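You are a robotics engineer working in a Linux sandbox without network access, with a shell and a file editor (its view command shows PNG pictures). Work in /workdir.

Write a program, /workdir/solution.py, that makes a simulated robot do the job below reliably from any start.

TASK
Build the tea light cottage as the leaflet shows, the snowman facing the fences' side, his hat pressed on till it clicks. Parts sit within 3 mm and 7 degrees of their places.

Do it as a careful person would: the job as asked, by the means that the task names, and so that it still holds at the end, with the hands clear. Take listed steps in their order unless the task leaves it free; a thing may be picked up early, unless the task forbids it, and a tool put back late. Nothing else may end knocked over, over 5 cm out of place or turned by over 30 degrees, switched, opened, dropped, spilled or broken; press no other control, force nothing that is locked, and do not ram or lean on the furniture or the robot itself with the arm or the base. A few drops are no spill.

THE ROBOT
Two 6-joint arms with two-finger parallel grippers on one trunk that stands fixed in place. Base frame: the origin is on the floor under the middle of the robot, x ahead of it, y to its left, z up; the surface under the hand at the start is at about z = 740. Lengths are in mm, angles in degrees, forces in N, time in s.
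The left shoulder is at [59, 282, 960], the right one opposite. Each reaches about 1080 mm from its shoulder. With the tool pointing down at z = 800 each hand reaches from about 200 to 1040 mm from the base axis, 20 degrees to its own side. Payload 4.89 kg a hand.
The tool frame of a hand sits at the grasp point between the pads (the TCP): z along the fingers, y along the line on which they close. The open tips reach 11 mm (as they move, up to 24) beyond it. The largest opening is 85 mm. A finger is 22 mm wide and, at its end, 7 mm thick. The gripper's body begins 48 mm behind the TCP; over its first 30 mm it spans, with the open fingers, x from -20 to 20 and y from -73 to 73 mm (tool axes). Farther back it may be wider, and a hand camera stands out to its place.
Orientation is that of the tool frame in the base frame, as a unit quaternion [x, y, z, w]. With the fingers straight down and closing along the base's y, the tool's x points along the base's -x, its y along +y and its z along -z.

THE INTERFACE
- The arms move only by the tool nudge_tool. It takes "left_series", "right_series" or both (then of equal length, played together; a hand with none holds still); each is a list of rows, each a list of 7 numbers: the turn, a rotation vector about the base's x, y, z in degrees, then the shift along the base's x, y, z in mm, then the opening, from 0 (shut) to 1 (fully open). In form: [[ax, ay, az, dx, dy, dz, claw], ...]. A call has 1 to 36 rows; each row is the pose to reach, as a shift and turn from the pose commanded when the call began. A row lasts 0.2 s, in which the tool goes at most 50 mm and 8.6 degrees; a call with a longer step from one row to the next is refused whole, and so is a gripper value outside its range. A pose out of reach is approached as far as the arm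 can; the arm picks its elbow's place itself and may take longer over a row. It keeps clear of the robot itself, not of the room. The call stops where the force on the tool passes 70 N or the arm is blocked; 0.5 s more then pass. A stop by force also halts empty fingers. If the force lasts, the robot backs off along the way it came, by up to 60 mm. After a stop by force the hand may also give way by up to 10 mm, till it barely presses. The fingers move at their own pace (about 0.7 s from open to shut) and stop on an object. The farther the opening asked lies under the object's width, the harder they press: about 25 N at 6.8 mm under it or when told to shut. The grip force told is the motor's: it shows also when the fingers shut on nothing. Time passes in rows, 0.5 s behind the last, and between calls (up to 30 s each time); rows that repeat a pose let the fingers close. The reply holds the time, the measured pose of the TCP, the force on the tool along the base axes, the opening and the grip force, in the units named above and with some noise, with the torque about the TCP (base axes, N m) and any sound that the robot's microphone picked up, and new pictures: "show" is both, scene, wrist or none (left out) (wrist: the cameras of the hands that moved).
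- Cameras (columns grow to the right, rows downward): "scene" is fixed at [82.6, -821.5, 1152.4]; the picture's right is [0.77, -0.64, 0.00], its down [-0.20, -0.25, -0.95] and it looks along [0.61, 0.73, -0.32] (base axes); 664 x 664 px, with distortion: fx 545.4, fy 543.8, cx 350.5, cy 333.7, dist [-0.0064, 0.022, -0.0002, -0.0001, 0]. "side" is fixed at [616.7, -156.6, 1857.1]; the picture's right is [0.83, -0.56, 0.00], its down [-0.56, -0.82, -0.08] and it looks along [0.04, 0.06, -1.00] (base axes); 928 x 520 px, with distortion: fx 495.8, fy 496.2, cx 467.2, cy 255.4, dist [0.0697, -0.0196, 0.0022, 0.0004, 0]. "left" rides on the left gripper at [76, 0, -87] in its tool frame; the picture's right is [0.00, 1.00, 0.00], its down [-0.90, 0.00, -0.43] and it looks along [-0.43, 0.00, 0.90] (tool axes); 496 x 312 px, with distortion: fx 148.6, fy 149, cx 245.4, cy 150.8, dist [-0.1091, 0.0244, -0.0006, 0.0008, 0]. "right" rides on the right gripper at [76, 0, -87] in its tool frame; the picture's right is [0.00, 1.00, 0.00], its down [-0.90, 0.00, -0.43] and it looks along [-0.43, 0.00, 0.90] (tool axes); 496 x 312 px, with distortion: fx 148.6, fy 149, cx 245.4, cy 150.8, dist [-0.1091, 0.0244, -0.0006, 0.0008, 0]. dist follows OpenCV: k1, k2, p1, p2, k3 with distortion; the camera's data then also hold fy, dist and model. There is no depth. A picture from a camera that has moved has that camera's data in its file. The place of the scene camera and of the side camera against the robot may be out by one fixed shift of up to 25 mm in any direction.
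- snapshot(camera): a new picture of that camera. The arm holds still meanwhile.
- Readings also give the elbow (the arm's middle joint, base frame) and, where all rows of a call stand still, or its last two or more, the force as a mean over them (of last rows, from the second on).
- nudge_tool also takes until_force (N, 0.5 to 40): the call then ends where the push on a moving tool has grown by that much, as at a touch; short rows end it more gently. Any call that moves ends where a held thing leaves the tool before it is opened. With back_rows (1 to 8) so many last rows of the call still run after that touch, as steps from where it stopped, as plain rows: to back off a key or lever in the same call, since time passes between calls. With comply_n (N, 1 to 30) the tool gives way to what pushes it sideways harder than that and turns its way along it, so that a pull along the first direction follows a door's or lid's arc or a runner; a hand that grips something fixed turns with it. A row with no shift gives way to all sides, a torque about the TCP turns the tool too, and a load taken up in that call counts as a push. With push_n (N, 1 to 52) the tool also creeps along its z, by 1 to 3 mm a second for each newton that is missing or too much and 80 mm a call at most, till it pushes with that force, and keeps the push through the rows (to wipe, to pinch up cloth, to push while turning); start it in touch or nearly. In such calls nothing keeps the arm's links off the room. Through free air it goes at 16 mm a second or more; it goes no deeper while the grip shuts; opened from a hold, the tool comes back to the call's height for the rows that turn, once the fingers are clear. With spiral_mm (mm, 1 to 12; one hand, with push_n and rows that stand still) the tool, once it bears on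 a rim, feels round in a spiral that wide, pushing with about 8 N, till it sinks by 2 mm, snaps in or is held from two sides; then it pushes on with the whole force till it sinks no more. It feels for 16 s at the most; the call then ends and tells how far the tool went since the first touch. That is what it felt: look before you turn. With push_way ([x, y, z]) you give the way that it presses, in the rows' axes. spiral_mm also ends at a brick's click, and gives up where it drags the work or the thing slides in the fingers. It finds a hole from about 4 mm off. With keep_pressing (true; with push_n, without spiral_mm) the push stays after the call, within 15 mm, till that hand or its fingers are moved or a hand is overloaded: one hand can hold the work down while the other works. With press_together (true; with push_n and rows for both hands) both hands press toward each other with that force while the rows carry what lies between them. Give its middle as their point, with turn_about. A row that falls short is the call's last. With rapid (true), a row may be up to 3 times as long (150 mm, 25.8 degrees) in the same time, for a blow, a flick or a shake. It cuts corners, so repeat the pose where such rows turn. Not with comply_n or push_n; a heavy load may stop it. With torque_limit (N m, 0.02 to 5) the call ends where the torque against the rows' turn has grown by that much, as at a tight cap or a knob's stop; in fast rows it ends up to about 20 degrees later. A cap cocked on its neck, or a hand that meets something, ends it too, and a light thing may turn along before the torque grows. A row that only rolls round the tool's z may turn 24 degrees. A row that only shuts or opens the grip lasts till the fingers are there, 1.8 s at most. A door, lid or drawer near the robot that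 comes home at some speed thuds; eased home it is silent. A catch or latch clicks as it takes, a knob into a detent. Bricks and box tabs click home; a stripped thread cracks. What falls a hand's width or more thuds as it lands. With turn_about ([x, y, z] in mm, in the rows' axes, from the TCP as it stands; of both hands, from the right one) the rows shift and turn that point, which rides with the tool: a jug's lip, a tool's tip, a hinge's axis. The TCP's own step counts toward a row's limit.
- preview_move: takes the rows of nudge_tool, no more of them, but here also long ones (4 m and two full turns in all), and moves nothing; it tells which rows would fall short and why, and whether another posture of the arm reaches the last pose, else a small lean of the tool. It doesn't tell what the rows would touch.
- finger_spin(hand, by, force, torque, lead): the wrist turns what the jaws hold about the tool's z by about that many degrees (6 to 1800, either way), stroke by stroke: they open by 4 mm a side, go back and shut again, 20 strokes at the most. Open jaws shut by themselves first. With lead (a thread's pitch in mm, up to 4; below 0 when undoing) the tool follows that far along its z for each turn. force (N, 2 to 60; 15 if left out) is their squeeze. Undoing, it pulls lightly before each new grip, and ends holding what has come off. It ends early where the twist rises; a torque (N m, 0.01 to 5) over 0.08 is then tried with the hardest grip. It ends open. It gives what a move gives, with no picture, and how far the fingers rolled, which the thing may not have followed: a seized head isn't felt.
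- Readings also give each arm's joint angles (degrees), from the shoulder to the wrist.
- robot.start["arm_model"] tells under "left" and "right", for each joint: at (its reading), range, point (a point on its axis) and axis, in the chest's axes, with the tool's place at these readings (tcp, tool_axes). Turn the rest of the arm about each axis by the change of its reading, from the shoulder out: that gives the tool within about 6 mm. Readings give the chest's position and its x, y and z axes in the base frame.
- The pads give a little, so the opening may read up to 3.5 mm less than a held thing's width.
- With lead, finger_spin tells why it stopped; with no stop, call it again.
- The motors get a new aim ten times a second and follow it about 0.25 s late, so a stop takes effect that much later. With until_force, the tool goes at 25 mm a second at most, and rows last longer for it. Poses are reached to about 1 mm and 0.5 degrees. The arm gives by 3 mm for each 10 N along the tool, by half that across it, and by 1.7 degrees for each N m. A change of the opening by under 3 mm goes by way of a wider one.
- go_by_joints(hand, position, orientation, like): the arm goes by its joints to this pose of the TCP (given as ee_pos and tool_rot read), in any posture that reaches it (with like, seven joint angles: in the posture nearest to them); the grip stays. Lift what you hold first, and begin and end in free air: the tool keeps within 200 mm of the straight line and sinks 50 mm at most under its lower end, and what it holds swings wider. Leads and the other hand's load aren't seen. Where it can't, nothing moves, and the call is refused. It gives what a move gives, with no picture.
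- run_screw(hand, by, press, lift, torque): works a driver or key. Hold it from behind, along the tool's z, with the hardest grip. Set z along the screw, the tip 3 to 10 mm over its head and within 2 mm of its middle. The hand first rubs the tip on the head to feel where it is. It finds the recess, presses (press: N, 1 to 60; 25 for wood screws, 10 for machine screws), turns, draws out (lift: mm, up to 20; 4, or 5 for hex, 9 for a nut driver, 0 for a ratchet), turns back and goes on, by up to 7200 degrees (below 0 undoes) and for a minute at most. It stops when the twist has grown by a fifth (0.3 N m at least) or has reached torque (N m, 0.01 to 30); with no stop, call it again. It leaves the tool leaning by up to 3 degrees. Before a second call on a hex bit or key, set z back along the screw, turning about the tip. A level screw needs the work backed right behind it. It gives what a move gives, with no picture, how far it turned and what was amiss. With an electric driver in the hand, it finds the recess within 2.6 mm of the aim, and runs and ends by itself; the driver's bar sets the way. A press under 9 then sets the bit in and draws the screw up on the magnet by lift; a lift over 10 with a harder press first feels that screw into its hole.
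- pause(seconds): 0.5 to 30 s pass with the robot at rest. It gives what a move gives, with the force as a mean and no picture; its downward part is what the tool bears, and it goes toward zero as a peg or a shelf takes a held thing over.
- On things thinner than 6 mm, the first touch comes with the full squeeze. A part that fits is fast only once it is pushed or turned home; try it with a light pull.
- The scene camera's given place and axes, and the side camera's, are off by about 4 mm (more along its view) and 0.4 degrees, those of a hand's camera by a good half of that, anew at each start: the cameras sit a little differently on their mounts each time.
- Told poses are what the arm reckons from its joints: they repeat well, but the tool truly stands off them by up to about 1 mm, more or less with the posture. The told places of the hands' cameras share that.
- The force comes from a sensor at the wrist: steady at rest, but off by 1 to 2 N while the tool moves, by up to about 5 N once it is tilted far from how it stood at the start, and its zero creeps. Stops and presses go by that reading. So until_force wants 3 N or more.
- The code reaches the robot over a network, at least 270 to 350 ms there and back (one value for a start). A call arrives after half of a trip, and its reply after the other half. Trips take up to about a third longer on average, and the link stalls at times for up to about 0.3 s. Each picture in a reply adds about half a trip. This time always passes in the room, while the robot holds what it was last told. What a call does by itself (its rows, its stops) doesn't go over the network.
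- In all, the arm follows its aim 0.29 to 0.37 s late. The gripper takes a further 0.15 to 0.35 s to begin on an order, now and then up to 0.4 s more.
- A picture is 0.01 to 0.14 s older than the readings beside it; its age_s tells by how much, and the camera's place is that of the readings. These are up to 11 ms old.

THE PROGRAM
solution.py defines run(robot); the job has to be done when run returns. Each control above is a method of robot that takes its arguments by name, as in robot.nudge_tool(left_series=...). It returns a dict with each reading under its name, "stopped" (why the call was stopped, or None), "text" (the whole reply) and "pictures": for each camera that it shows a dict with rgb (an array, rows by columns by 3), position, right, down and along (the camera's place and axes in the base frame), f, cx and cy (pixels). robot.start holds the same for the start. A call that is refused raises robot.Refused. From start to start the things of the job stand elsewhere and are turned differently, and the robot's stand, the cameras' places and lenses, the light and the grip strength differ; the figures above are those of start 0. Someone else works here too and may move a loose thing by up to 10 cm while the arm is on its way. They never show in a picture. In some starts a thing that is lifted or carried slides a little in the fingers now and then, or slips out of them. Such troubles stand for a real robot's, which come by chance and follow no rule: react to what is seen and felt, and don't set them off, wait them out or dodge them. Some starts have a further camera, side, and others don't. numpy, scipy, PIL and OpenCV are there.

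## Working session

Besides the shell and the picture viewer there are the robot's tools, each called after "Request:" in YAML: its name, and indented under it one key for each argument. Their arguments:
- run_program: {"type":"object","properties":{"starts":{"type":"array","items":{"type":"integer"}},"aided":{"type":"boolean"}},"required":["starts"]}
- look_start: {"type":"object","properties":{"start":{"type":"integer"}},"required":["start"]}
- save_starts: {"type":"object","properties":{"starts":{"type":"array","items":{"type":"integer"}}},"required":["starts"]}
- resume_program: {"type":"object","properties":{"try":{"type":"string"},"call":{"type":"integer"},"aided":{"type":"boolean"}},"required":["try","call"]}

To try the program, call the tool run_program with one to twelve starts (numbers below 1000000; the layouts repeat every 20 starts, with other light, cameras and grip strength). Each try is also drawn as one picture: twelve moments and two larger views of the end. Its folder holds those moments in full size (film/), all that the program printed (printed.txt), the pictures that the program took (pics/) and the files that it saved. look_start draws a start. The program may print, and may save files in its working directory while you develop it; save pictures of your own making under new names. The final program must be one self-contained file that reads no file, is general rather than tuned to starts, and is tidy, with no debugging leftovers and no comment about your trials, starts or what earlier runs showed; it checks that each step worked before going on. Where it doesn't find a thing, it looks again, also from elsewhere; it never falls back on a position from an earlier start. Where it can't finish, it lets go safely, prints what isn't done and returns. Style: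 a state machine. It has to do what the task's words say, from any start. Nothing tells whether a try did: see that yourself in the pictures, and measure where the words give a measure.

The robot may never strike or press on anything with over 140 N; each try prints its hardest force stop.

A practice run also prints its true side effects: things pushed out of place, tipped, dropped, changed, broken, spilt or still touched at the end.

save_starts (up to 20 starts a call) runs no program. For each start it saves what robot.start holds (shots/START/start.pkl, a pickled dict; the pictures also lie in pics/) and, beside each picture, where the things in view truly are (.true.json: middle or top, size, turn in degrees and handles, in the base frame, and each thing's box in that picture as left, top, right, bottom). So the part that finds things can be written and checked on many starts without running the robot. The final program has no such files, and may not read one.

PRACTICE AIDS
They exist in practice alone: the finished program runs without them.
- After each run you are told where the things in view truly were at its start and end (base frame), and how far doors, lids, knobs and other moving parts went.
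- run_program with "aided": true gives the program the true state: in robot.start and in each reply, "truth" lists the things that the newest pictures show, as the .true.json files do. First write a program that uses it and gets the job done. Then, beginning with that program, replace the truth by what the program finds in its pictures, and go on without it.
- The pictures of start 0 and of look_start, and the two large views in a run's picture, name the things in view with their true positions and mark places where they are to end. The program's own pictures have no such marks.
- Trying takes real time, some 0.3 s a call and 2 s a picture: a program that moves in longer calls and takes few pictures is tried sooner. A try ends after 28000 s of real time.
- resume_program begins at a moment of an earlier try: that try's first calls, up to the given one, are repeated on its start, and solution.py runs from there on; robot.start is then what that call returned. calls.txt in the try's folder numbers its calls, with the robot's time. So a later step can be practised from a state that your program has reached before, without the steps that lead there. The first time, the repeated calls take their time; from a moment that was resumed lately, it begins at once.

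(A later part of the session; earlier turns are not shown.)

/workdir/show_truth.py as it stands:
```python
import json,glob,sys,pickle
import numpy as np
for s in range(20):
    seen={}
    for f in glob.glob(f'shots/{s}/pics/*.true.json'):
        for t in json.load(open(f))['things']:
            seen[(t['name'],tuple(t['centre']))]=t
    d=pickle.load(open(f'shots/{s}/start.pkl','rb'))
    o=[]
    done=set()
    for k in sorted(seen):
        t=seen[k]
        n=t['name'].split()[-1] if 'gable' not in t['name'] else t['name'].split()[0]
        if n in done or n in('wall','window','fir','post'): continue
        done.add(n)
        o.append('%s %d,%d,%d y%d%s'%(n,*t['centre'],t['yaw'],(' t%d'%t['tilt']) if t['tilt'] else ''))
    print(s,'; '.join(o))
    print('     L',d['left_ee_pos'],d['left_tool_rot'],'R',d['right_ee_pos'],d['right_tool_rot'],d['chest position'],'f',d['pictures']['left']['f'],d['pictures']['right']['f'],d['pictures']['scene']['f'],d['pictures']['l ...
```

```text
truly, at the end (base frame, mm): cottage plinth middle [611.0, -26.0, 752.0], turned -87.0 degrees; battery tea light middle [779.0, -371.0, 757.0], turned -103.0 degrees; grooved corner post middle [468.0, 349.0, 789.0], turned -70.0 degrees; grooved corner post middle [490.0, 291.0, 789.0], turned -70.0 degrees; grooved corner post middle [511.0, 233.0, 789.0], turned -70.0 degrees; grooved corner post middle [533.0, 175.0, 789.0], turned -70.0 degrees; door gable middle [676.0, 263.0, 807.0], turned -70.0 degrees; window gable middle [634.0, 376.0, 807.0], turned -70.0 degrees; cottage side wall middle [606.0, 237.0, 785.0], turned -70.0 degrees; standing fir middle [726.0, -250.0, 796.0], turned -90.0 degrees; picket fence middle [606.0, -250.0, 768.0], turned -90.0 degrees; cottage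 side wall middle [564.0, 349.0, 785.0], turned -70.0 degrees; standing fir middle [666.0, -250.0, 796.0], turned -90.0 degrees; picket fence middle [551.0, -250.0, 768.0], turned -90.0 degrees; gingham roof middle [647.0, -480.0, 798.0], turned -38.0 degrees; red chimney middle [406.0, -115.0, 754.0], turned -1.0 degrees
9] err [-0.4  0.5 -0.1] [0.   0.11 0.  ] F [-1.  -0.2 -0.2] w 85.1 0.1 None []
survey t 10.3 right [ 815.9 -450.1  965.4] err [-0.  -0.1 -0.2] [0.   0.18 0.  ] F [-1.3  0.1 -0.5] w 85.1 0.0 None []
survey t 13.1 right [ 816.2 -200.1  965.8] err [ 0.3 -0.1  0.2] [-0.23 -0.17 -0.03] F [-0.9 -0.2 -0.1] w 85.1 0.0 None []
survey t 15.5 right [ 656.2 -149.9  943.3] err [0.2 0.1 0.3] [ 0.23 -0.23 -0.11] F [-0.1 -1.1  0.1] w 85.1 0.0 None []
survey t 18.0 right [ 475.7 -150.1  942.7] err [-0.3 -0.1 -0.3] [-0.11 -0.11 -0.11] F [-0.4 -0.8  0.2] w 85.1 0.1 None []
 t 20.4 right [610.8 -25.3 959.8] err [-0.2  0.7 -0.2] [-0.23  0.    0.  ] F [ 0.  -0.5 -0.1] w 85.1 0.0 None []
calib t 22.1 right [610.7 -26.7 885. ] err [-0.3 -0.7  0. ] [0.11 0.46 0.46] F [-0.1 -0.2  0.1] w 85.1 0.0 None []
calib t 26.7 right [611.6 -26.1 885.5] err [ 0.6 -0.1  0.5] [-0.1  -0.06 -0.16] F [-0.5  0.1 -0.5] w 85.1 0.1 None []
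calib t 31.4 right [611.7 -26.2 884.6] err [ 0.7 -0.2 -0.4] [ 0.23 -0.23 -0.11] F [-0.7 -0.8  0.8] w 85.1 0.1 None []
calib t 35.8 right [611.2 -25.7 885. ] err [0.2 0.3 0. ] [ 0.1  -0.06  0.1 ] F [ 0.1 -1.  -0.3] w 85.1 0.0 None []
 t 40.5 right [610.4 -26.3 960.2] err [-0.6 -0.3  0.2] [-0.11 -0.23 -0.23] F [-0.7 -1.  -0.4] w 85.1 0.2 None []
 t 43.7 right [ 499.3 -399.7 1000.2] err [-0.7  0.3  0.2] [ 0.    0.11 -0.  ] F [-0.6  0.4 -0.3] w 85.1 0.0 None []
survey t 45.4 left [475.8 290.1 942.8] err [-0.2  0.1 -0.2] [0. 0. 0.] F [-0.6  0.6  0.4] w 85.1 0.1 None []
survey t 47.8 left [656.3 290.1 942.5] err [ 0.3  0.1 -0.5] [0. 0. 0.] F [-0.4 -0.3  0. ] w 85.1 0.1 None []
survey t 50.2 left [816.2 199.4 966. ] err [ 0.3 -0.6  0.4] [-0.13  0.18  0.1 ] F [-0.8  0.9  0.3] w 85.1 0.2 None []
survey t 53.6 left [475.5  80.9 943. ] err [-0.5  0.9  0. ] [ 0.   -0.34 -0.11] F [0.  0.5 0.3] w 85.1 0.0 None []
 t 56.1 left [611.5 -26.3 960.4] err [ 0.5 -0.3  0.4] [ 0.23  0.34 -0.11] F [-0.4  0.2  0.2] w 85.1 0.1 None []
calib t 57.7 left [611.  -25.7 885. ] err [0.  0.3 0. ] [-0.23 -0.23 -0.11] F [-0.4  0.3  0.8] w 85.1 0.0 None []
calib t 62.2 left [610.7 -26.6 885.4] err [-0.3 -0.6  0.4] [-0.06  0.1   0.26] F [-0.4  0.6  0.1] w 85.1 0.2 None []
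calib t 66.6 left [611.5 -25.8 885. ] err [0.5 0.2 0. ] [0.23 0.23 0.11] F [-0.8 -0.2  0.2] w 85.1 0.1 None []
calib t 70.8 left [610.6 -26.  884.6] err [-0.4  0.  -0.4] [-0.16 -0.04 -0.1 ] F [0.  0.1 0.1] w 85.1 0.1 None []
 t 75.3 left [610.5 -25.9 959.8] err [-0.5  0.1 -0.2] [-0.34 -0.34 -0.23] F [ 0.   0.  -0.1] w 85.1 0.1 None []

start 17: the program ran to its end; ended at 74 s after 24 calls; force stops 0; side effects: none; picture: runs/007_start17/film.png
truly, at the start (base frame, mm): cottage plinth middle [613.0, 14.0, 752.0], turned -87.0 degrees; battery tea light middle [505.0, -438.0, 764.0], turned 115.0 degrees; grooved corner post middle [507.0, 404.0, 789.0], turned -88.0 degrees; grooved corner post middle [509.0, 342.0, 789.0], turned -88.0 degrees; grooved corner post middle [511.0, 280.0, 789.0], turned -88.0 degrees; grooved corner post middle [513.0, 218.0, 789.0], turned -88.0 degrees; door gable middle [677.0, 257.0, 807.0], turned -88.0 degrees; window gable middle [673.0, 377.0, 807.0], turned -88.0 degrees; cottage side wall middle [602.0, 254.0, 785.0], turned -88.0 degrees; standing fir middle [726.0, -200.0, 796.0], turned -90.0 degrees; picket fence middle [606.0, -200.0, 768.0], turned -90.0 degrees; cottage side wall middle [598.0, 374.0, 785.0], turned -88.0 degrees; standing fir middle [666.0, -200.0, 796.0], turned -90.0 degrees; picket fence middle [551.0, -200.0, 768.0], turned -90.0 degrees; gingham roof middle [631.0, -442.0, 796.0], turned 174.0 degrees; red chimney middle [536.0, -321.0, 770.0], turned -125.0 degrees
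truly, at the end (base frame, mm): cottage plinth middle [613.0, 14.0, 752.0], turned -87.0 degrees; battery tea light middle [505.0, -438.0, 764.0], turned 115.0 degrees; grooved corner post middle [507.0, 404.0, 789.0], turned -88.0 degrees; grooved corner post middle [509.0, 342.0, 789.0], turned -88.0 degrees; grooved corner post middle [511.0, 280.0, 789.0], turned -88.0 degrees; grooved corner post middle [513.0, 218.0, 789.0], turned -88.0 degrees; door gable middle [677.0, 257.0, 807.0], turned -88.0 degrees; window gable middle [673.0, 377.0, 807.0], turned -88.0 degrees; cottage side wall middle [602.0, 254.0, 785.0], turned -88.0 degrees; standing fir middle [726.0, -200.0, 796.0], turned -90.0 degrees; picket fence middle [606.0, -200.0, 768.0], turned -90.0 degrees; cottage side wall middle [598.0, 374.0, 785.0], turned -88.0 degrees; standing fir middle [666.0, -200.0, 796.0], turned -90.0 degrees; picket fence middle [551.0, -200.0, 768.0], turned -90.0 degrees; gingham roof middle [631.0, -442.0, 796.0], turned 174.0 degrees; red chimney middle [536.0, -321.0, 770.0], turned -125.0 degrees
 [0.   0.11 0.  ] F [-0.1 -0.3 -0.4] w 85.2 0.2 None []
survey t 9.5 right [ 816.  -449.4  966.2] err [0.1 0.6 0.6] [-0.11 -0.17 -0.01] F [-0.6 -0.2 -0.2] w 85.2 0.0 None []
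survey t 12.4 right [ 816.4 -200.2  964.5] err [ 0.5 -0.2 -1.1] [ 0.13  0.18 -0.1 ] F [-0.4 -0.2 -0.4] w 85.2 0.0 None []
survey t 14.8 right [ 655.8 -150.   944.2] err [-0.2  0.   1.2] [ 0.   -0.23 -0.11] F [ 0.1 -0.2 -0.1] w 85.2 0.0 None []
survey t 17.2 right [ 475.6 -150.4  942.4] err [-0.4 -0.4 -0.6] [0.11 0.23 0.46] F [0.2 0.1 0.1] w 85.2 0.0 None []
 t 19.8 right [613.1  14.  959.8] err [ 0.1  0.  -0.2] [ 0.11  0.23 -0.11] F [-0.6 -0.1 -0.1] w 85.2 0.1 None []
calib t 21.4 right [613.4  14.5 885.4] err [0.4 0.5 0.4] [-0.23 -0.23 -0.11] F [-0.2 -0.3 -0.1] w 85.2 0.0 None []
calib t 25.9 right [612.9  14.1 885. ] err [-0.1  0.1  0. ] [-0.16  0.04  0.  ] F [-0.1 -0.2 -0.4] w 85.2 0.1 None []
calib t 30.3 right [612.8  14.  884.6] err [-0.2  0.  -0.4] [-0.34  0.11 -0.11] F [-0.3 -0.3 -0.2] w 85.2 0.1 None []
calib t 34.8 right [613.1  13.8 884.6] err [ 0.1 -0.2 -0.4] [-0.24  0.27 -0.  ] F [ 0.   0.1 -0.3] w 85.2 0.1 None []
 t 39.2 right [612.5  13.9 960.5] err [-0.5 -0.1  0.5] [ 0.11 -0.23  0.34] F [-0.2 -0.3 -0.9] w 85.2 0.0 None []
 t 42.6 right [ 500.1 -400.3  999.8] err [ 0.1 -0.3 -0.2] [0.11 0.   0.  ] F [ 0.4  0.  -0.2] w 85.2 0.0 None []
survey t 44.3 left [475.8 289.5 942.6] err [-0.2 -0.5 -0.4] [ 0.    0.11 -0.11] F [-0.2 -0.6 -0.1] w 85.2 0.1 None []
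survey t 46.7 left [656.7 290.3 942.7] err [ 0.7  0.3 -0.3] [ 0.    0.11 -0.11] F [-0.3 -0.7 -0.1] w 85.2 0.1 None []
survey t 49.1 left [815.6 199.8 965.9] err [-0.3 -0.2  0.3] [-0.27 -0.17  0.31] F [ 0.4 -1.   0.5] w 85.2 0.1 None []
survey t 52.5 left [476.   80.1 942.9] err [ 0.   0.1 -0.1] [ 0.11 -0.34  0.11] F [ 0.3 -0.5 -0.2] w 85.2 0.0 None []
 t 54.8 left [613.2  13.9 959.6] err [ 0.2 -0.1 -0.4] [0.11 0.57 0.  ] F [-0.2 -0.3  0. ] w 85.2 0.2 None []
calib t 56.4 left [612.6  14.6 885.9] err [-0.4  0.6  0.9] [ 0.11 -0.34 -0.11] F [ 0.2 -0.6 -0.2] w 85.2 0.0 None []
calib t 60.9 left [613.   13.9 885. ] err [ 0.  -0.1  0. ] [-0.06  0.1   0.1 ] F [-0.5 -0.8 -0.5] w 85.2 0.1 None []
calib t 65.3 left [612.9  14.  884.9] err [-0.1  0.  -0.1] [-0.11  0.23 -0.11] F [ 0.3 -0.1 -0.2] w 85.2 0.1 None []
calib t 69.7 left [613.3  13.7 884.7] err [ 0.3 -0.3 -0.3] [-0.1   0.06 -0.1 ] F [-0.1 -0.5 -0.5] w 85.2 0.1 None []
 t 74.2 left [613.1  14.1 960.6] err [0.1 0.1 0.6] [-0.23  0.    0.  ] F [-0.3 -0.3 -0.3] w 85.2 0.0 None []

start 19: the program ran to its end; ended at 74 s after 24 calls; force stops 0; side effects: none; picture: runs/007_start19/film.png
truly, at the start (base frame, mm): cottage plinth middle [567.0, 10.0, 752.0], turned 98.0 degrees; battery tea light middle [584.0, -236.0, 757.0], turned -154.0 degrees; grooved corner post middle [644.0, 411.0, 789.0], turned -95.0 degrees; grooved corner post middle [639.0, 349.0, 789.0], turned -95.0 degrees; grooved corner post middle [634.0, 287.0, 789.0], turned -95.0 degrees; grooved corner post middle [629.0, 225.0, 789.0], turned -95.0 degrees; door gable middle [796.0, 245.0, 807.0], turned -95.0 degrees; window gable middle [805.0, 365.0, 807.0], turned -95.0 degrees; cottage side wall middle [721.0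, 251.0, 785.0], turned -95.0 degrees; standing fir middle [876.0, -200.0, 796.0], turned -90.0 degrees; picket fence middle [756.0, -200.0, 768.0], turned -90.0 degrees; cottage side wall middle [731.0, 371.0, 785.0], turned -95.0 degrees; standing fir middle [816.0, -200.0, 796.0], turned -90.0 degrees; picket fence middle [701.0, -200.0, 768.0], turned -90.0 degrees; gingham roof middle [774.0, -450.0, 795.0], turned 5.0 degrees; red chimney middle [953.0, -256.0, 751.0], turned 88.0 degrees
truly, at the end (base frame, mm): cottage plinth middle [567.0, 10.0, 752.0], turned 98.0 degrees; battery tea light middle [584.0, -236.0, 757.0], turned -154.0 degrees; grooved corner post middle [644.0, 411.0, 789.0], turned -95.0 degrees; grooved corner post middle [639.0, 349.0, 789.0], turned -95.0 degrees; grooved corner post middle [634.0, 287.0, 789.0], turned -95.0 degrees; grooved corner post middle [629.0, 225.0, 789.0], turned -95.0 degrees; door gable middle [796.0, 245.0, 807.0], turned -95.0 degrees; window gable middle [805.0, 365.0, 807.0], turned -95.0 degrees; cottage side wall middle [721.0, 251.0, 785.0], turned -95.0 degrees; standing fir middle [876.0, -200.0, 796.0], turned -90.0 degrees; picket fence middle [756.0, -200.0, 768.0], turned -90.0 degrees; cottage side wall middle [731.0, 371.0, 785.0], turned -95.0 degrees; standing fir middle [816.0, -200.0, 796.0], turned -90.0 degrees; picket fence middle [701.0, -200.0, 768.0], turned -90.0 degrees; gingham roof middle [774.0, -450.0, 795.0], turned 5.0 degrees; red chimney middle [953.0, -256.0, 751.0], turned 88.0 degrees
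43.2] err [0.  0.6 0.2] [0.   0.   0.11] F [-0.3 -0.6  0.3] w 85.1 0.1 None []
survey t 10.1 right [ 816.1 -449.8  965.6] err [ 0.2  0.2 -0. ] [ 0.04 -0.06 -0.34] F [ 0.2 -1.1  0.8] w 85.1 0.2 None []
survey t 12.9 right [ 815.8 -200.3  965.4] err [-0.1 -0.3 -0.2] [-0.24  0.07  0.08] F [ 0.6 -1.9  1.1] w 85.1 0.1 None []
survey t 15.3 right [ 655.8 -150.1  943.3] err [-0.2 -0.1  0.3] [ 0.11 -0.23  0.  ] F [ 0.6 -0.9  0.2] w 85.1 0.1 None []
survey t 17.7 right [ 476.  -150.1  942.7] err [ 0.  -0.1 -0.3] [0.11 0.23 0.  ] F [ 1.  -0.5 -0.1] w 85.1 0.0 None []
 t 20.1 right [567.1  10.4 959.6] err [ 0.1  0.4 -0.4] [-0.23 -0.23  0.  ] F [ 0.1 -1.1 -0.3] w 85.1 0.0 None []
calib t 21.7 right [567.1   9.5 885.4] err [ 0.1 -0.5  0.4] [0.23 0.23 0.  ] F [ 0.  -0.4  0.1] w 85.1 0.0 None []
calib t 26.3 right [567.   10.  885.2] err [0.  0.  0.2] [-0.02  0.26 -0.1 ] F [-0.6 -0.3 -0.7] w 85.1 0.0 None []
calib t 30.9 right [566.8  10.1 885.2] err [-0.2  0.1  0.2] [0.11 0.11 0.  ] F [ 0.3 -0.4  0.1] w 85.1 0.1 None []
calib t 35.3 right [566.7  10.4 884.6] err [-0.3  0.4 -0.4] [-0.2   0.11 -0.26] F [ 0.  -0.6  0.3] w 85.1 0.1 None []
 t 39.7 right [567.6   9.3 960.4] err [ 0.6 -0.7  0.4] [-0.11 -0.34  0.11] F [ 0.5 -0.5 -0.2] w 85.1 0.0 None []
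 t 43.1 right [ 499.4 -399.7  999.4] err [-0.6  0.3 -0.6] [-0.12  0.11  0.11] F [ 0.3 -0.7 -0.3] w 85.1 0.1 None []
survey t 44.7 left [475.2 289.9 943.2] err [-0.8 -0.1  0.2] [0. 0. 0.] F [-0.2  0.6 -0.1] w 85.1 0.0 None []
survey t 47.1 left [656.2 290.1 943.3] err [0.2 0.1 0.3] [0. 0. 0.] F [-0.7  0.1  0.3] w 85.1 0.0 None []
survey t 49.5 left [815.9 199.8 965.1] err [-0.  -0.2 -0.5] [0.11 0.18 0.01] F [-1.3 -1.1  0.8] w 85.1 0.0 None []
survey t 52.9 left [476.3  80.4 943.2] err [0.3 0.4 0.2] [-0.23  0.   -0.23] F [ 0.3  0.4 -0.2] w 85.1 0.0 None []
 t 54.9 left [566.6   9.9 960.2] err [-0.4 -0.1  0.2] [ 0.34 -0.23  0.23] F [-0.1  0.2  0.1] w 85.1 0.0 None []
calib t 56.5 left [566.9  10.5 885. ] err [-0.1  0.5  0. ] [-0.34 -0.11  0.23] F [-0.2  0.1  0.3] w 85.1 0.1 None []
calib t 61.1 left [567.3   9.5 885.3] err [ 0.3 -0.5  0.3] [ 0.21 -0.14 -0.25] F [-0.3  0.7  0.2] w 85.1 0.0 None []
calib t 65.7 left [567.2  10.  885. ] err [0.2 0.  0. ] [0.34 0.   0.11] F [-0.2  0.  -0.4] w 85.1 0.0 None []
calib t 69.9 left [567.2  10.1 884.9] err [ 0.2  0.1 -0.1] [ 0.1  -0.06 -0.26] F [-0.4  0.1 -0.2] w 85.1 0.0 None []
 t 74.3 left [566.9  10.1 960.2] err [-0.1  0.1  0.2] [-0.34 -0.11  0.11] F [-0.2  0.4 -0.2] w 85.1 0.0 None []
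```

```bash
cd /workdir; ls runs; grep -E "^(pause|zero|x.3|z3|y30)" runs/007*/printed.txt | cut -c1-120; grep -h -o -E "\['.*\]$" runs/0{07,08,09,1?}_*/printed.txt | sort | uniq -c | head
```

```text
002_start19
003_start0
004_start0
005_start7
006_start7
007_start0
007_start1
007_start14
007_start17
007_start19
007_start2
007_start3
007_start4
007_start5
007_start6
007_start8
007_start9
runs/007_start0/printed.txt:pause [608.8, 9.7, 960.3] [-0.004, 1.0, 0.0, 0.004] [0.3, 0.9, -0.4]
runs/007_start0/printed.txt:pause [608.8, 9.7, 960.2] [-0.004, 1.0, 0.0, 0.004] [0.0, 0.3, -0.2]
runs/007_start0/printed.txt:pause [608.8, 9.7, 960.2] [-0.004, 1.0, 0.0, 0.004] [0.0, -0.1, -0.4]
runs/007_start0/printed.txt:pause [608.9, 9.7, 960.2] [-0.004, 1.0, 0.0, 0.004] [0.7, 0.1, -0.2]
runs/007_start0/printed.txt:pause [608.9, 9.7, 960.2] [-0.004, 1.0, 0.0, 0.004] [0.4, 0.0, 0.0]
runs/007_start0/printed.txt:zero [608.9, 9.7, 960.3] [-0.004, 1.0, 0.0, 0.004]
runs/007_start0/printed.txt:zero [608.8, 9.7, 960.2] [-0.004, 1.0, 0.0, 0.004]
runs/007_start0/printed.txt:zero [608.8, 9.7, 960.2] [-0.004, 1.0, 0.0, 0.004]
runs/007_start0/printed.txt:zero [608.8, 9.7, 960.3] [-0.004, 1.0, 0.0, 0.004]
runs/007_start0/printed.txt:zero [608.8, 9.7, 960.2] [-0.004, 1.0, 0.0, 0.004]
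runs/007_start0/printed.txt:zero [608.8, 9.7, 960.2] [-0.004, 1.0, 0.0, 0.004]
runs/007_start0/printed.txt:x.3 [608.8, 9.7, 960.2] [-0.004, 1.0, 0.0, 0.004]
runs/007_start0/printed.txt:x.3 [609.6, 8.9, 960.2] [-0.004, 1.0, 0.0, 0.004]
runs/007_start0/printed.txt:x.3 [609.6, 9.0, 960.3] [-0.004, 1.0, 0.0, 0.004]
runs/007_start0/printed.txt:x.3 [610.1, 10.1, 960.2] [-0.004, 1.0, 0.0, 0.004]
runs/007_start0/printed.txt:x.3 [610.1, 10.0, 960.3] [-0.004, 1.0, 0.0, 0.004]
runs/007_start0/printed.txt:x.3 [611.1, 9.2, 960.3] [-0.004, 1.0, 0.0, 0.004]
runs/007_start0/printed.txt:x.3 [611.1, 9.2, 960.4] [-0.004, 1.0, 0.0, 0.004]
runs/007_start0/printed.txt:x.3 [611.1, 9.2, 960.4] [-0.004, 1.0, 0.0, 0.004]
runs/007_start0/printed.txt:x.3 [611.7, 9.9, 960.1] [-0.004, 1.0, 0.0, 0.004]
runs/007_start0/printed.txt:x.3 [611.7, 9.9, 960.2] [-0.004, 1.0, 0.0, 0.004]
runs/007_start0/printed.txt:z3 [612.2, 9.5, 957.1] [-0.004, 1.0, 0.0, 0.004]
runs/007_start0/printed.txt:z3 [612.3, 9.4, 954.1] [-0.004, 1.0, 0.0, 0.004]
runs/007_start0/printed.txt:z3 [612.2, 9.5, 951.3] [-0.004, 1.0, 0.0, 0.004]
runs/007_start0/printed.txt:z3 [612.3, 9.5, 948.3] [-0.004, 1.0, 0.0, 0.004]
runs/007_start0/printed.txt:z3 [612.1, 9.7, 945.1] [-0.004, 1.0, 0.0, 0.004]
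runs/007_start0/printed.txt:z3 [611.9, 9.6, 942.1] [-0.004, 1.0, 0.0, 0.004]
runs/007_start0/printed.txt:z3 [612.1, 9.7, 939.1] [-0.004, 1.0, 0.0, 0.004]
runs/007_start0/printed.txt:z3 [611.7, 9.6, 936.1] [-0.004, 1.0, 0.0, 0.004]
runs/007_start0/printed.txt:z3 [612.2, 9.8, 932.8] [-0.004, 1.0, 0.0, 0.004]
runs/007_start0/printed.txt:z3 [612.2, 9.5, 930.0] [-0.004, 1.0, 0.0, 0.004]
runs/007_start0/printed.txt:y30 [612.0, 39.3, 929.6] [-0.004, 1.0, -0.001, 0.003]
runs/007_start0/printed.txt:y30 [611.9, 9.5, 930.5] [-0.004, 1.0, 0.0, 0.003]
runs/007_start0/printed.txt:y30 [611.8, 39.5, 930.0] [-0.003, 1.0, -0.001, 0.003]
runs/007_start0/printed.txt:y30 [612.3, 9.7, 930.7] [-0.004, 1.0, 0.0, 0.004]
runs/007_start0/printed.txt:y30 [611.8, 39.5, 929.9] [-0.003, 1.0, -0.001, 0.003]
runs/007_start0/printed.txt:y30 [611.8, 9.7, 930.4] [-0.003, 1.0, 0.0, 0.003]
runs/007_start0/printed.txt:y30 [612.0, 39.7, 930.1] [-0.003, 1.0, -0.001, 0.003]
runs/007_start0/printed.txt:y30 [612.1, 9.4, 930.4] [-0.004, 1.0, 0.0, 0.003]grep: runs/008_*/printed.txt: No such file or directory
grep: runs/009_*/printed.txt: No such file or directory
grep: runs/01?_*/printed.txt: No such file or directory
```

```bash
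cd /workdir; ls; ls dev runs pics; cat dev/camlib.py dev/base.py dev/mont.py dev/e4.py; python3 show_truth.py | head -80
```

```text
dev
pics
runs
shots
show_truth.py
solution.py
start0
dev:
base.py
camlib.py
e1.py
e2.py
e3.py
e4.py
leaf.py
meas.py
mont.py

pics:
a.png
b.png
c.png
leaflet.png
scenes0.png
sides0.png

runs:
002_start19
003_start0
004_start0
005_start7
006_start7
007_start0
007_start1
007_start14
007_start17
007_start19
007_start2
007_start3
007_start4
007_start5
007_start6
007_start8
007_start9
import numpy as np, cv2, pickle, json
class Cam:
    def __init__(s,p):
        s.pos=np.array(p['position'],float)
        s.R=np.array([p['right'],p['down'],p['along']],float)
        s.K=np.array([[p['f'],0,p['cx']],[0,p['fy'],p['cy']],[0,0,1]])
        s.d=np.array(p['dist'],float); s.rgb=p.get('rgb')
    def proj(s,P):
        P=np.atleast_2d(np.array(P,float)); c=(P-s.pos)@s.R.T
        x=c[:,0]/c[:,2]; y=c[:,1]/c[:,2]; r2=x*x+y*y; k1,k2,p1,p2,k3=s.d
        g=1+k1*r2+k2*r2*r2+k3*r2**3
        xd=x*g+2*p1*x*y+p2*(r2+2*x*x); yd=y*g+p1*(r2+2*y*y)+2*p2*x*y
        return np.stack([s.K[0,0]*xd+s.K[0,2],s.K[1,1]*yd+s.K[1,2]],1)
    def ray(s,uv):
        uv=np.atleast_2d(np.array(uv,float))
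        n=cv2.undistortPointsIter(uv.reshape(-1,1,2),s.K,s.d,None,None,(3,50,1e-9)).reshape(-1,2)
        r=np.c_[n,np.ones(len(n))]@s.R
        return r/np.linalg.norm(r,axis=1)[:,None]
    def onz(s,uv,z):
        r=s.ray(uv); return s.pos+r*((z-s.pos[2])/r[:,2])[:,None]
def tri(obs):
    A=np.zeros((3,3));b=np.zeros(3)
    for c,uv in obs:
        r=c.ray(uv)[0];M=np.eye(3)-np.outer(r,r);A+=M;b+=M@c.pos
    return np.linalg.solve(A,b)
def start(s): return pickle.load(open(f'/workdir/shots/{s}/start.pkl','rb'))
import numpy as np, pickle
from scipy.spatial.transform import Rotation as Rot
DOWN=Rot.from_quat([0,1,0,0])
def Rz(a): return Rot.from_euler('z',a,degrees=True)
def Ry(a): return Rot.from_euler('y',a,degrees=True)
def Rx(a): return Rot.from_euler('x',a,degrees=True)
LOG=[]
class Arm:
    def __init__(s, robot, side):
        s.r=robot; s.side=side; s.g=min(1.0,robot.start[side+'_width']/85); s.take(robot.start)
    def take(s,rep):
        s.rep=rep; s.p=np.array(rep[s.side+'_ee_pos'],float); s.R=Rot.from_quat(rep[s.side+'_tool_rot'])
        s.f=np.array(rep[s.side+'_contact_force']); s.w=rep[s.side+'_width']
    def go(s,p=None,R=None,g=None,step=40,hold=1,tag='',**kw):
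        p=s.p if p is None else np.array(p,float); R=R or s.R; g=s.g if g is None else g
        rv=(R*s.R.inv()).as_rotvec(degrees=True); d=p-s.p
        n=int(max(1,np.ceil(np.linalg.norm(d)/step),np.ceil(np.linalg.norm(rv)/8)))
        rows=[[*(rv*k/n),*(d*k/n),g] for k in range(1,n+1)]
        rows+=[rows[-1]]*hold
        rep=s.r.nudge_tool(**{s.side+'_series':[[float(x) for x in r] for r in rows]},**kw)
        s.g=g; s.take(rep)
        extra=[l for l in rep['text'].split('\n') if not l.startswith(('left_','right_','chest','time','left joints','right joints'))]
        print(tag,'t',rep['time'],s.side,s.p,'err',np.round(s.p-p,1),np.round((s.R*R.inv()).as_rotvec(degrees=True),2),'F',s.f,'w',s.w,rep[s.side+'_gripper_force'],rep['stopped'],extra)
        LOG.append((tag,s.side,rep))
        return rep
    def snap(s,cam=None,tag=''):
        rep=s.r.snapshot(camera=cam or s.side); LOG.append((tag,s.side,rep)); return rep
def save(): pickle.dump(LOG,open('log.pkl','wb'))
import sys,pickle,cv2,numpy as np
def montage(ims,cols,scale,out,crop=None):
    if crop: ims=[i[crop[1]:crop[3],crop[0]:crop[2]] for i in ims]
    ims=[cv2.resize(np.ascontiguousarray(i),None,fx=scale,fy=scale,interpolation=cv2.INTER_CUBIC) for i in ims]
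    h=max(i.shape[0] for i in ims);w=max(i.shape[1] for i in ims);rows=-(-len(ims)//cols)
    W=np.zeros((h*rows,w*cols,3),np.uint8)
    for k,i in enumerate(ims): W[k//cols*h:k//cols*h+i.shape[0],k%cols*w:k%cols*w+i.shape[1]]=i
    cv2.imwrite(out,W[...,::-1])
def pics(run,tag):
    return [p for t,s,r in pickle.load(open(f'/workdir/runs/{run}/log.pkl','rb')) if t in tag for p in (r.get('pictures') or {}).values()]
def run(robot):
    R=Arm(robot,'right'); L=Arm(robot,'left')
    LOG.append(('start','',robot.start))
    T=robot.start['truth']
    pl=[t for t in T if 'plinth' in t['name']][0]['centre']
    def look(A,x,y,tilt,tag='survey'):
        M=Ry(-tilt)*DOWN
        A.go(np.array([x,y,1030.])-M.apply([76,0,-87]),M,1.0,show='wrist',tag=tag)
    def calib(A):
        A.go([pl[0],pl[1],960],DOWN)
        for yaw in (0,-120,0,120):
            A.go([pl[0],pl[1],885],Rz(yaw)*DOWN,1.0,tag='calib',**({} if yaw==0 and A.rep['time']>0 and abs(A.p[2]-885)<5 else {'show':'wrist'}))
        A.go([pl[0],pl[1],960],DOWN)
    L.go([450,300,1000])
    for v in ((400,-450,0),(580,-450,0),(720,-450,15),(720,-200,15),(580,-150,0),(400,-150,0)): look(R,*v)
    calib(R)
    if abs(pl[0]-609)<1:
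        for k in range(5):
            rep=robot.pause(seconds=1.0); print('pause',rep['right_ee_pos'],rep['right_tool_rot'],rep['right_contact_force'])
        for k in range(6):
            rep=robot.nudge_tool(right_series=[[0,0,0,0,0,0,1]]*2,show='wrist'); print('zero',rep['right_ee_pos'],rep['right_tool_rot']);LOG.append(('zero','right',rep))
        for k in range(10):
            rep=robot.nudge_tool(right_series=[[0,0,0,0.3,0,0,1]]*2); print('x.3',rep['right_ee_pos'],rep['right_tool_rot'])
        for k in range(10):
            rep=robot.nudge_tool(right_series=[[0,0,0,0,0,-3,1]]*2); print('z3',rep['right_ee_pos'],rep['right_tool_rot'])
        for k in range(8):
            rep=robot.nudge_tool(right_series=[[0,0,0,0,30*(-1)**k,0,1]]*2); print('y30',rep['right_ee_pos'],rep['right_tool_rot'])
        R.take(rep)
    R.go([500,-400,1000])
    for v in ((400,290,0),(580,290,0),(720,200,15),(400,80,0)): look(L,*v)
    calib(L)
    save()
0 light 761,-173,757 y-177; plinth 609,10,752 y-9; door 745,199,807 y-95; roof 753,-458,791 y-89 t7; fence 651,-250,768 y-90; chimney 527,-423,754 y86
     L [619.5, 281.5, 1049.0] [0.0, 1.0, 0.0, 0.0] R [607.9, -263.3, 1000.1] [0.0, 1.0, 0.0, 0.0] [0.0, -0.0, 960.0] f 148.6 148.6 545.4 (312, 496, 3)
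1 light 668,-257,773 y-102; plinth 719,62,752 y-92; door 755,313,807 y-90; roof 668,-420,791 y-92 t7; fence 651,-150,768 y-90; chimney 547,-184,754 y-63
     L [494.8, 327.3, 1029.6] [0.0, 1.0, 0.0, 0.0] R [607.5, -166.1, 988.8] [-0.001, 1.0, 0.0, 0.0] [-0.2, -0.0, 960.1] f 148.6 148.6 807.2 (312, 496, 3)
2 light 615,-378,773 y45; plinth 705,-36,752 y-89; door 716,238,807 y-77; roof 820,-405,791 y49 t7; fence 601,-250,768 y-90; chimney 472,-125,754 y48
     L [610.7, 221.2, 999.9] [0.0, 1.0, 0.0, 0.0] R [557.5, -253.1, 1013.1] [0.0, 1.0, 0.0, 0.0] [-0.1, 0.1, 959.8] f 148.6 148.6 533.3 (312, 496, 3)
3 light 634,-273,773 y168; plinth 631,139,752 y-164; door 792,342,807 y-98; roof 816,-235,800 y-89; fence 698,-101,768 y-89; chimney 581,-144,754 y-177
     L [641.2, 336.6, 1021.6] [0.0, 1.0, 0.0, 0.0] R [617.0, -178.8, 1072.8] [0.0, 1.0, 0.0, 0.0] [-0.1, 0.1, 959.9] f 148.6 148.6 539.0 (312, 496, 3)
4 light 499,-84,757 y-2; plinth 665,-32,752 y-88; door 696,211,807 y-84; roof 633,-487,791 y-136 t7; fence 542,-251,768 y-91; chimney 397,-221,754 y43
     L [655.7, 214.3, 1027.0] [0.0, 1.0, 0.0, -0.001] R [640.0, -216.0, 1064.9] [0.0, 1.0, 0.0, 0.001] [0.0, -0.1, 960.1] f 148.6 148.6 580.4 (312, 496, 3)
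5 light 641,-114,757 y53; plinth 473,57,752 y1; door 697,242,807 y-91; roof 775,-341,791 y129 t7; fence 551,-200,768 y-90; chimney 481,-104,754 y28
     L [667.6, 325.4, 983.8] [0.0, 1.0, 0.0, 0.0] R [541.7, -145.3, 1079.2] [0.0, 1.0, 0.0, 0.0] [0.0, -0.2, 960.0] f 148.6 148.6 854.3 (312, 496, 3)
6 light 591,-440,757 y175; plinth 643,18,752 y158; door 733,286,807 y-74; roof 787,-319,791 y151 t7; fence 592,-194,768 y-89; chimney 624,-298,770 y-122
     L [629.8, 366.8, 994.0] [0.0, 1.0, 0.0, 0.0] R [662.6, -243.0, 1026.9] [0.001, 1.0, 0.0, 0.0] [-0.1, 0.0, 960.1] f 148.6 148.6 828.5 (312, 496, 3)
7 light 640,-493,757 y180; plinth 592,-39,752 y14; door 696,218,807 y-75; roof 526,-511,791 y84 t7; fence 547,-237,768 y-88; chimney 483,-295,770 y75
     L [634.4, 271.6, 1007.8] [0.0, 1.0, 0.0, -0.001] R [585.4, -254.3, 1069.7] [0.0, 1.0, 0.0, 0.0] [-0.1, 0.0, 960.1] f 148.6 148.6 787.1 (312, 496, 3)
8 light 532,-452,757 y-161; plinth 700,1,752 y-93; door 734,278,807 y-77; roof 740,-435,791 y-28 t7; fence 591,-207,768 y-89; chimney 536,-276,770 y-152
     L [533.5, 172.3, 1062.0] [-0.001, 1.0, 0.0, -0.001] R [559.4, -324.8, 993.2] [0.0, 1.0, 0.001, -0.001] [-0.1, 0.0, 960.0] f 148.6 148.6 923.6 (312, 496, 3)
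9 light 463,-499,757 y75; plinth 479,-40,752 y154; door 692,182,807 y-92; roof 671,-453,791 y62 t7; fence 547,-245,768 y-90; chimney 504,-397,770 y-105
     L [574.7, 165.2, 1090.0] [-0.001, 1.0, -0.001, 0.0] R [671.6, -342.3, 1042.5] [-0.001, 1.0, 0.0, 0.0] [-0.0, 0.1, 960.0] f 148.6 148.6 871.3 (312, 496, 3)
10 light 428,-434,757 y-148; plinth 616,-33,752 y-175; door 702,239,807 y-81; roof 736,-445,791 y-90 t7; fence 551,-250,768 y-90; chimney 540,-389,770 y174
     L [553.8, 231.6, 1016.5] [0.0, 1.0, 0.0, -0.001] R [575.1, -250.3, 1058.5] [0.0, 1.0, 0.0, 0.0] [0.1, 0.0, 960.1] f 148.6 148.6 549.2 (312, 496, 3)
11 light 423,-480,757 y166; plinth 561,-48,752 y22; door 676,203,807 y-97; roof 639,-458,791 y93 t7; fence 551,-250,768 y-90; chimney 715,-303,770 y74
     L [532.9, 172.8, 1053.5] [0.0, 1.0, 0.0, 0.0] R [606.6, -274.4, 1013.5] [0.0, 1.0, 0.0, 0.0] [0.3, -0.1, 960.1] f 148.6 148.6 616.1 (312, 496, 3)
12 light 549,-378,773 y55; plinth 559,15,752 y7; door 730,251,807 y-83; roof 737,-397,791 y90 t7; fence 601,-200,768 y-90; chimney 818,-274,754 y113
     L [613.1, 344.7, 1072.2] [0.002, 1.0, 0.0, 0.001] R [604.9, -248.5, 1019.7] [0.001, 1.0, 0.0, 0.0] [-0.0, 0.0, 960.1] f 148.6 148.6 560.5 (312, 496, 3)
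13 light 409,-425,757 y-48; plinth 618,-36,752 y-180; door 696,260,807 y-74; roof 654,-457,791 y65 t7; fence 551,-250,768 y-90; chimney 480,-381,770 y150
     L [538.4, 286.2, 1084.0] [0.0, 1.0, 0.0, 0.0] R [548.9, -265.8, 1067.3] [0.0, 1.0, 0.0, 0.0] [0.0, 0.2, 960.0] f 148.6 148.6 570.9 (312, 496, 3)
14 light 779,-371,757 y-103; plinth 611,-26,752 y-87; door 676,263,807 y-70; roof 647,-480,798 y-38 t10; fence 551,-250,768 y-90; chimney 406,-115,754 y-1
     L [691.1, 302.7, 1001.5] [0.0, 1.0, 0.0, 0.0] R [668.2, -245.8, 1023.2] [0.0, 1.0, 0.0, 0.0] [-0.1, -0.1, 959.9] f 148.6 148.6 569.5 (312, 496, 3)
15 light 406,-326,757 y165; plinth 657,-28,752 y-96; door 685,205,807 y-95; roof 680,-457,800 y-19; fence 551,-250,768 y-90; chimney 550,-528,754 y-76
     L [550.6, 322.6, 1058.3] [0.001, 1.0, 0.0, 0.0] R [541.7, -143.5, 1039.8] [0.0, 1.0, 0.0, 0.0] [-0.1, -0.0, 960.0] f 148.6 148.6 595.7 (312, 496, 3)
16 light 467,-509,757 y121; plinth 628,-17,752 y-95; door 685,213,807 y-94; roof 709,-454,791 y164 t7; fence 551,-250,768 y-90; chimney 501,-174,754 y98
     L [510.6, 231.0, 1065.0] [0.0, 1.0, 0.0, 0.0] R [558.6, -209.1, 1050.3] [0.0, 1.0, 0.0, 0.0] [0.1, -0.1, 959.9] f 148.6 148.6 897.5 (312, 496, 3)
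17 light 505,-438,764 y115 t36; plinth 613,14,752 y-87; door 677,257,807 y-88; roof 631,-442,796 y174 t11; fence 551,-200,768 y-90; chimney 536,-321,770 y-125
     L [534.3, 377.4, 1020.4] [0.001, 1.0, 0.0, 0.0] R [615.7, -216.1, 1041.0] [0.0, 1.0, 0.0, 0.0] [0.1, -0.0, 960.0] f 148.6 148.6 759.2 (312, 496, 3)
18 light 443,-373,757 y161; plinth 653,-39,752 y-84; door 650,213,807 y-95; roof 721,-461,794 y40 t10; fence 550,-257,768 y-90; chimney 796,-282,754 y114
     L [667.4, 269.9, 1064.9] [0.0, 1.0, 0.0, -0.001] R [608.7, -345.6, 1048.8] [-0.001, 1.0, 0.0, 0.0] [-0.0, -0.1, 959.8] f 148.6 148.6 554.2 (312, 496, 3)
19 light 584,-236,757 y-154; plinth 567,10,752 y98; door 796,245,807 y-95; roof 774,-450,795 y5 t10; fence 701,-200,768 y-90; chimney 953,-256,751 y88 t85
     L [647.0, 239.0, 1041.6] [0.0, 1.0, 0.0, 0.0] R [536.3, -162.1, 1080.4] [-0.001, 1.0, 0.001, 0.0] [0.1, 0.1, 960.0] f 148.6 148.6 811.7 (312, 496, 3)
```

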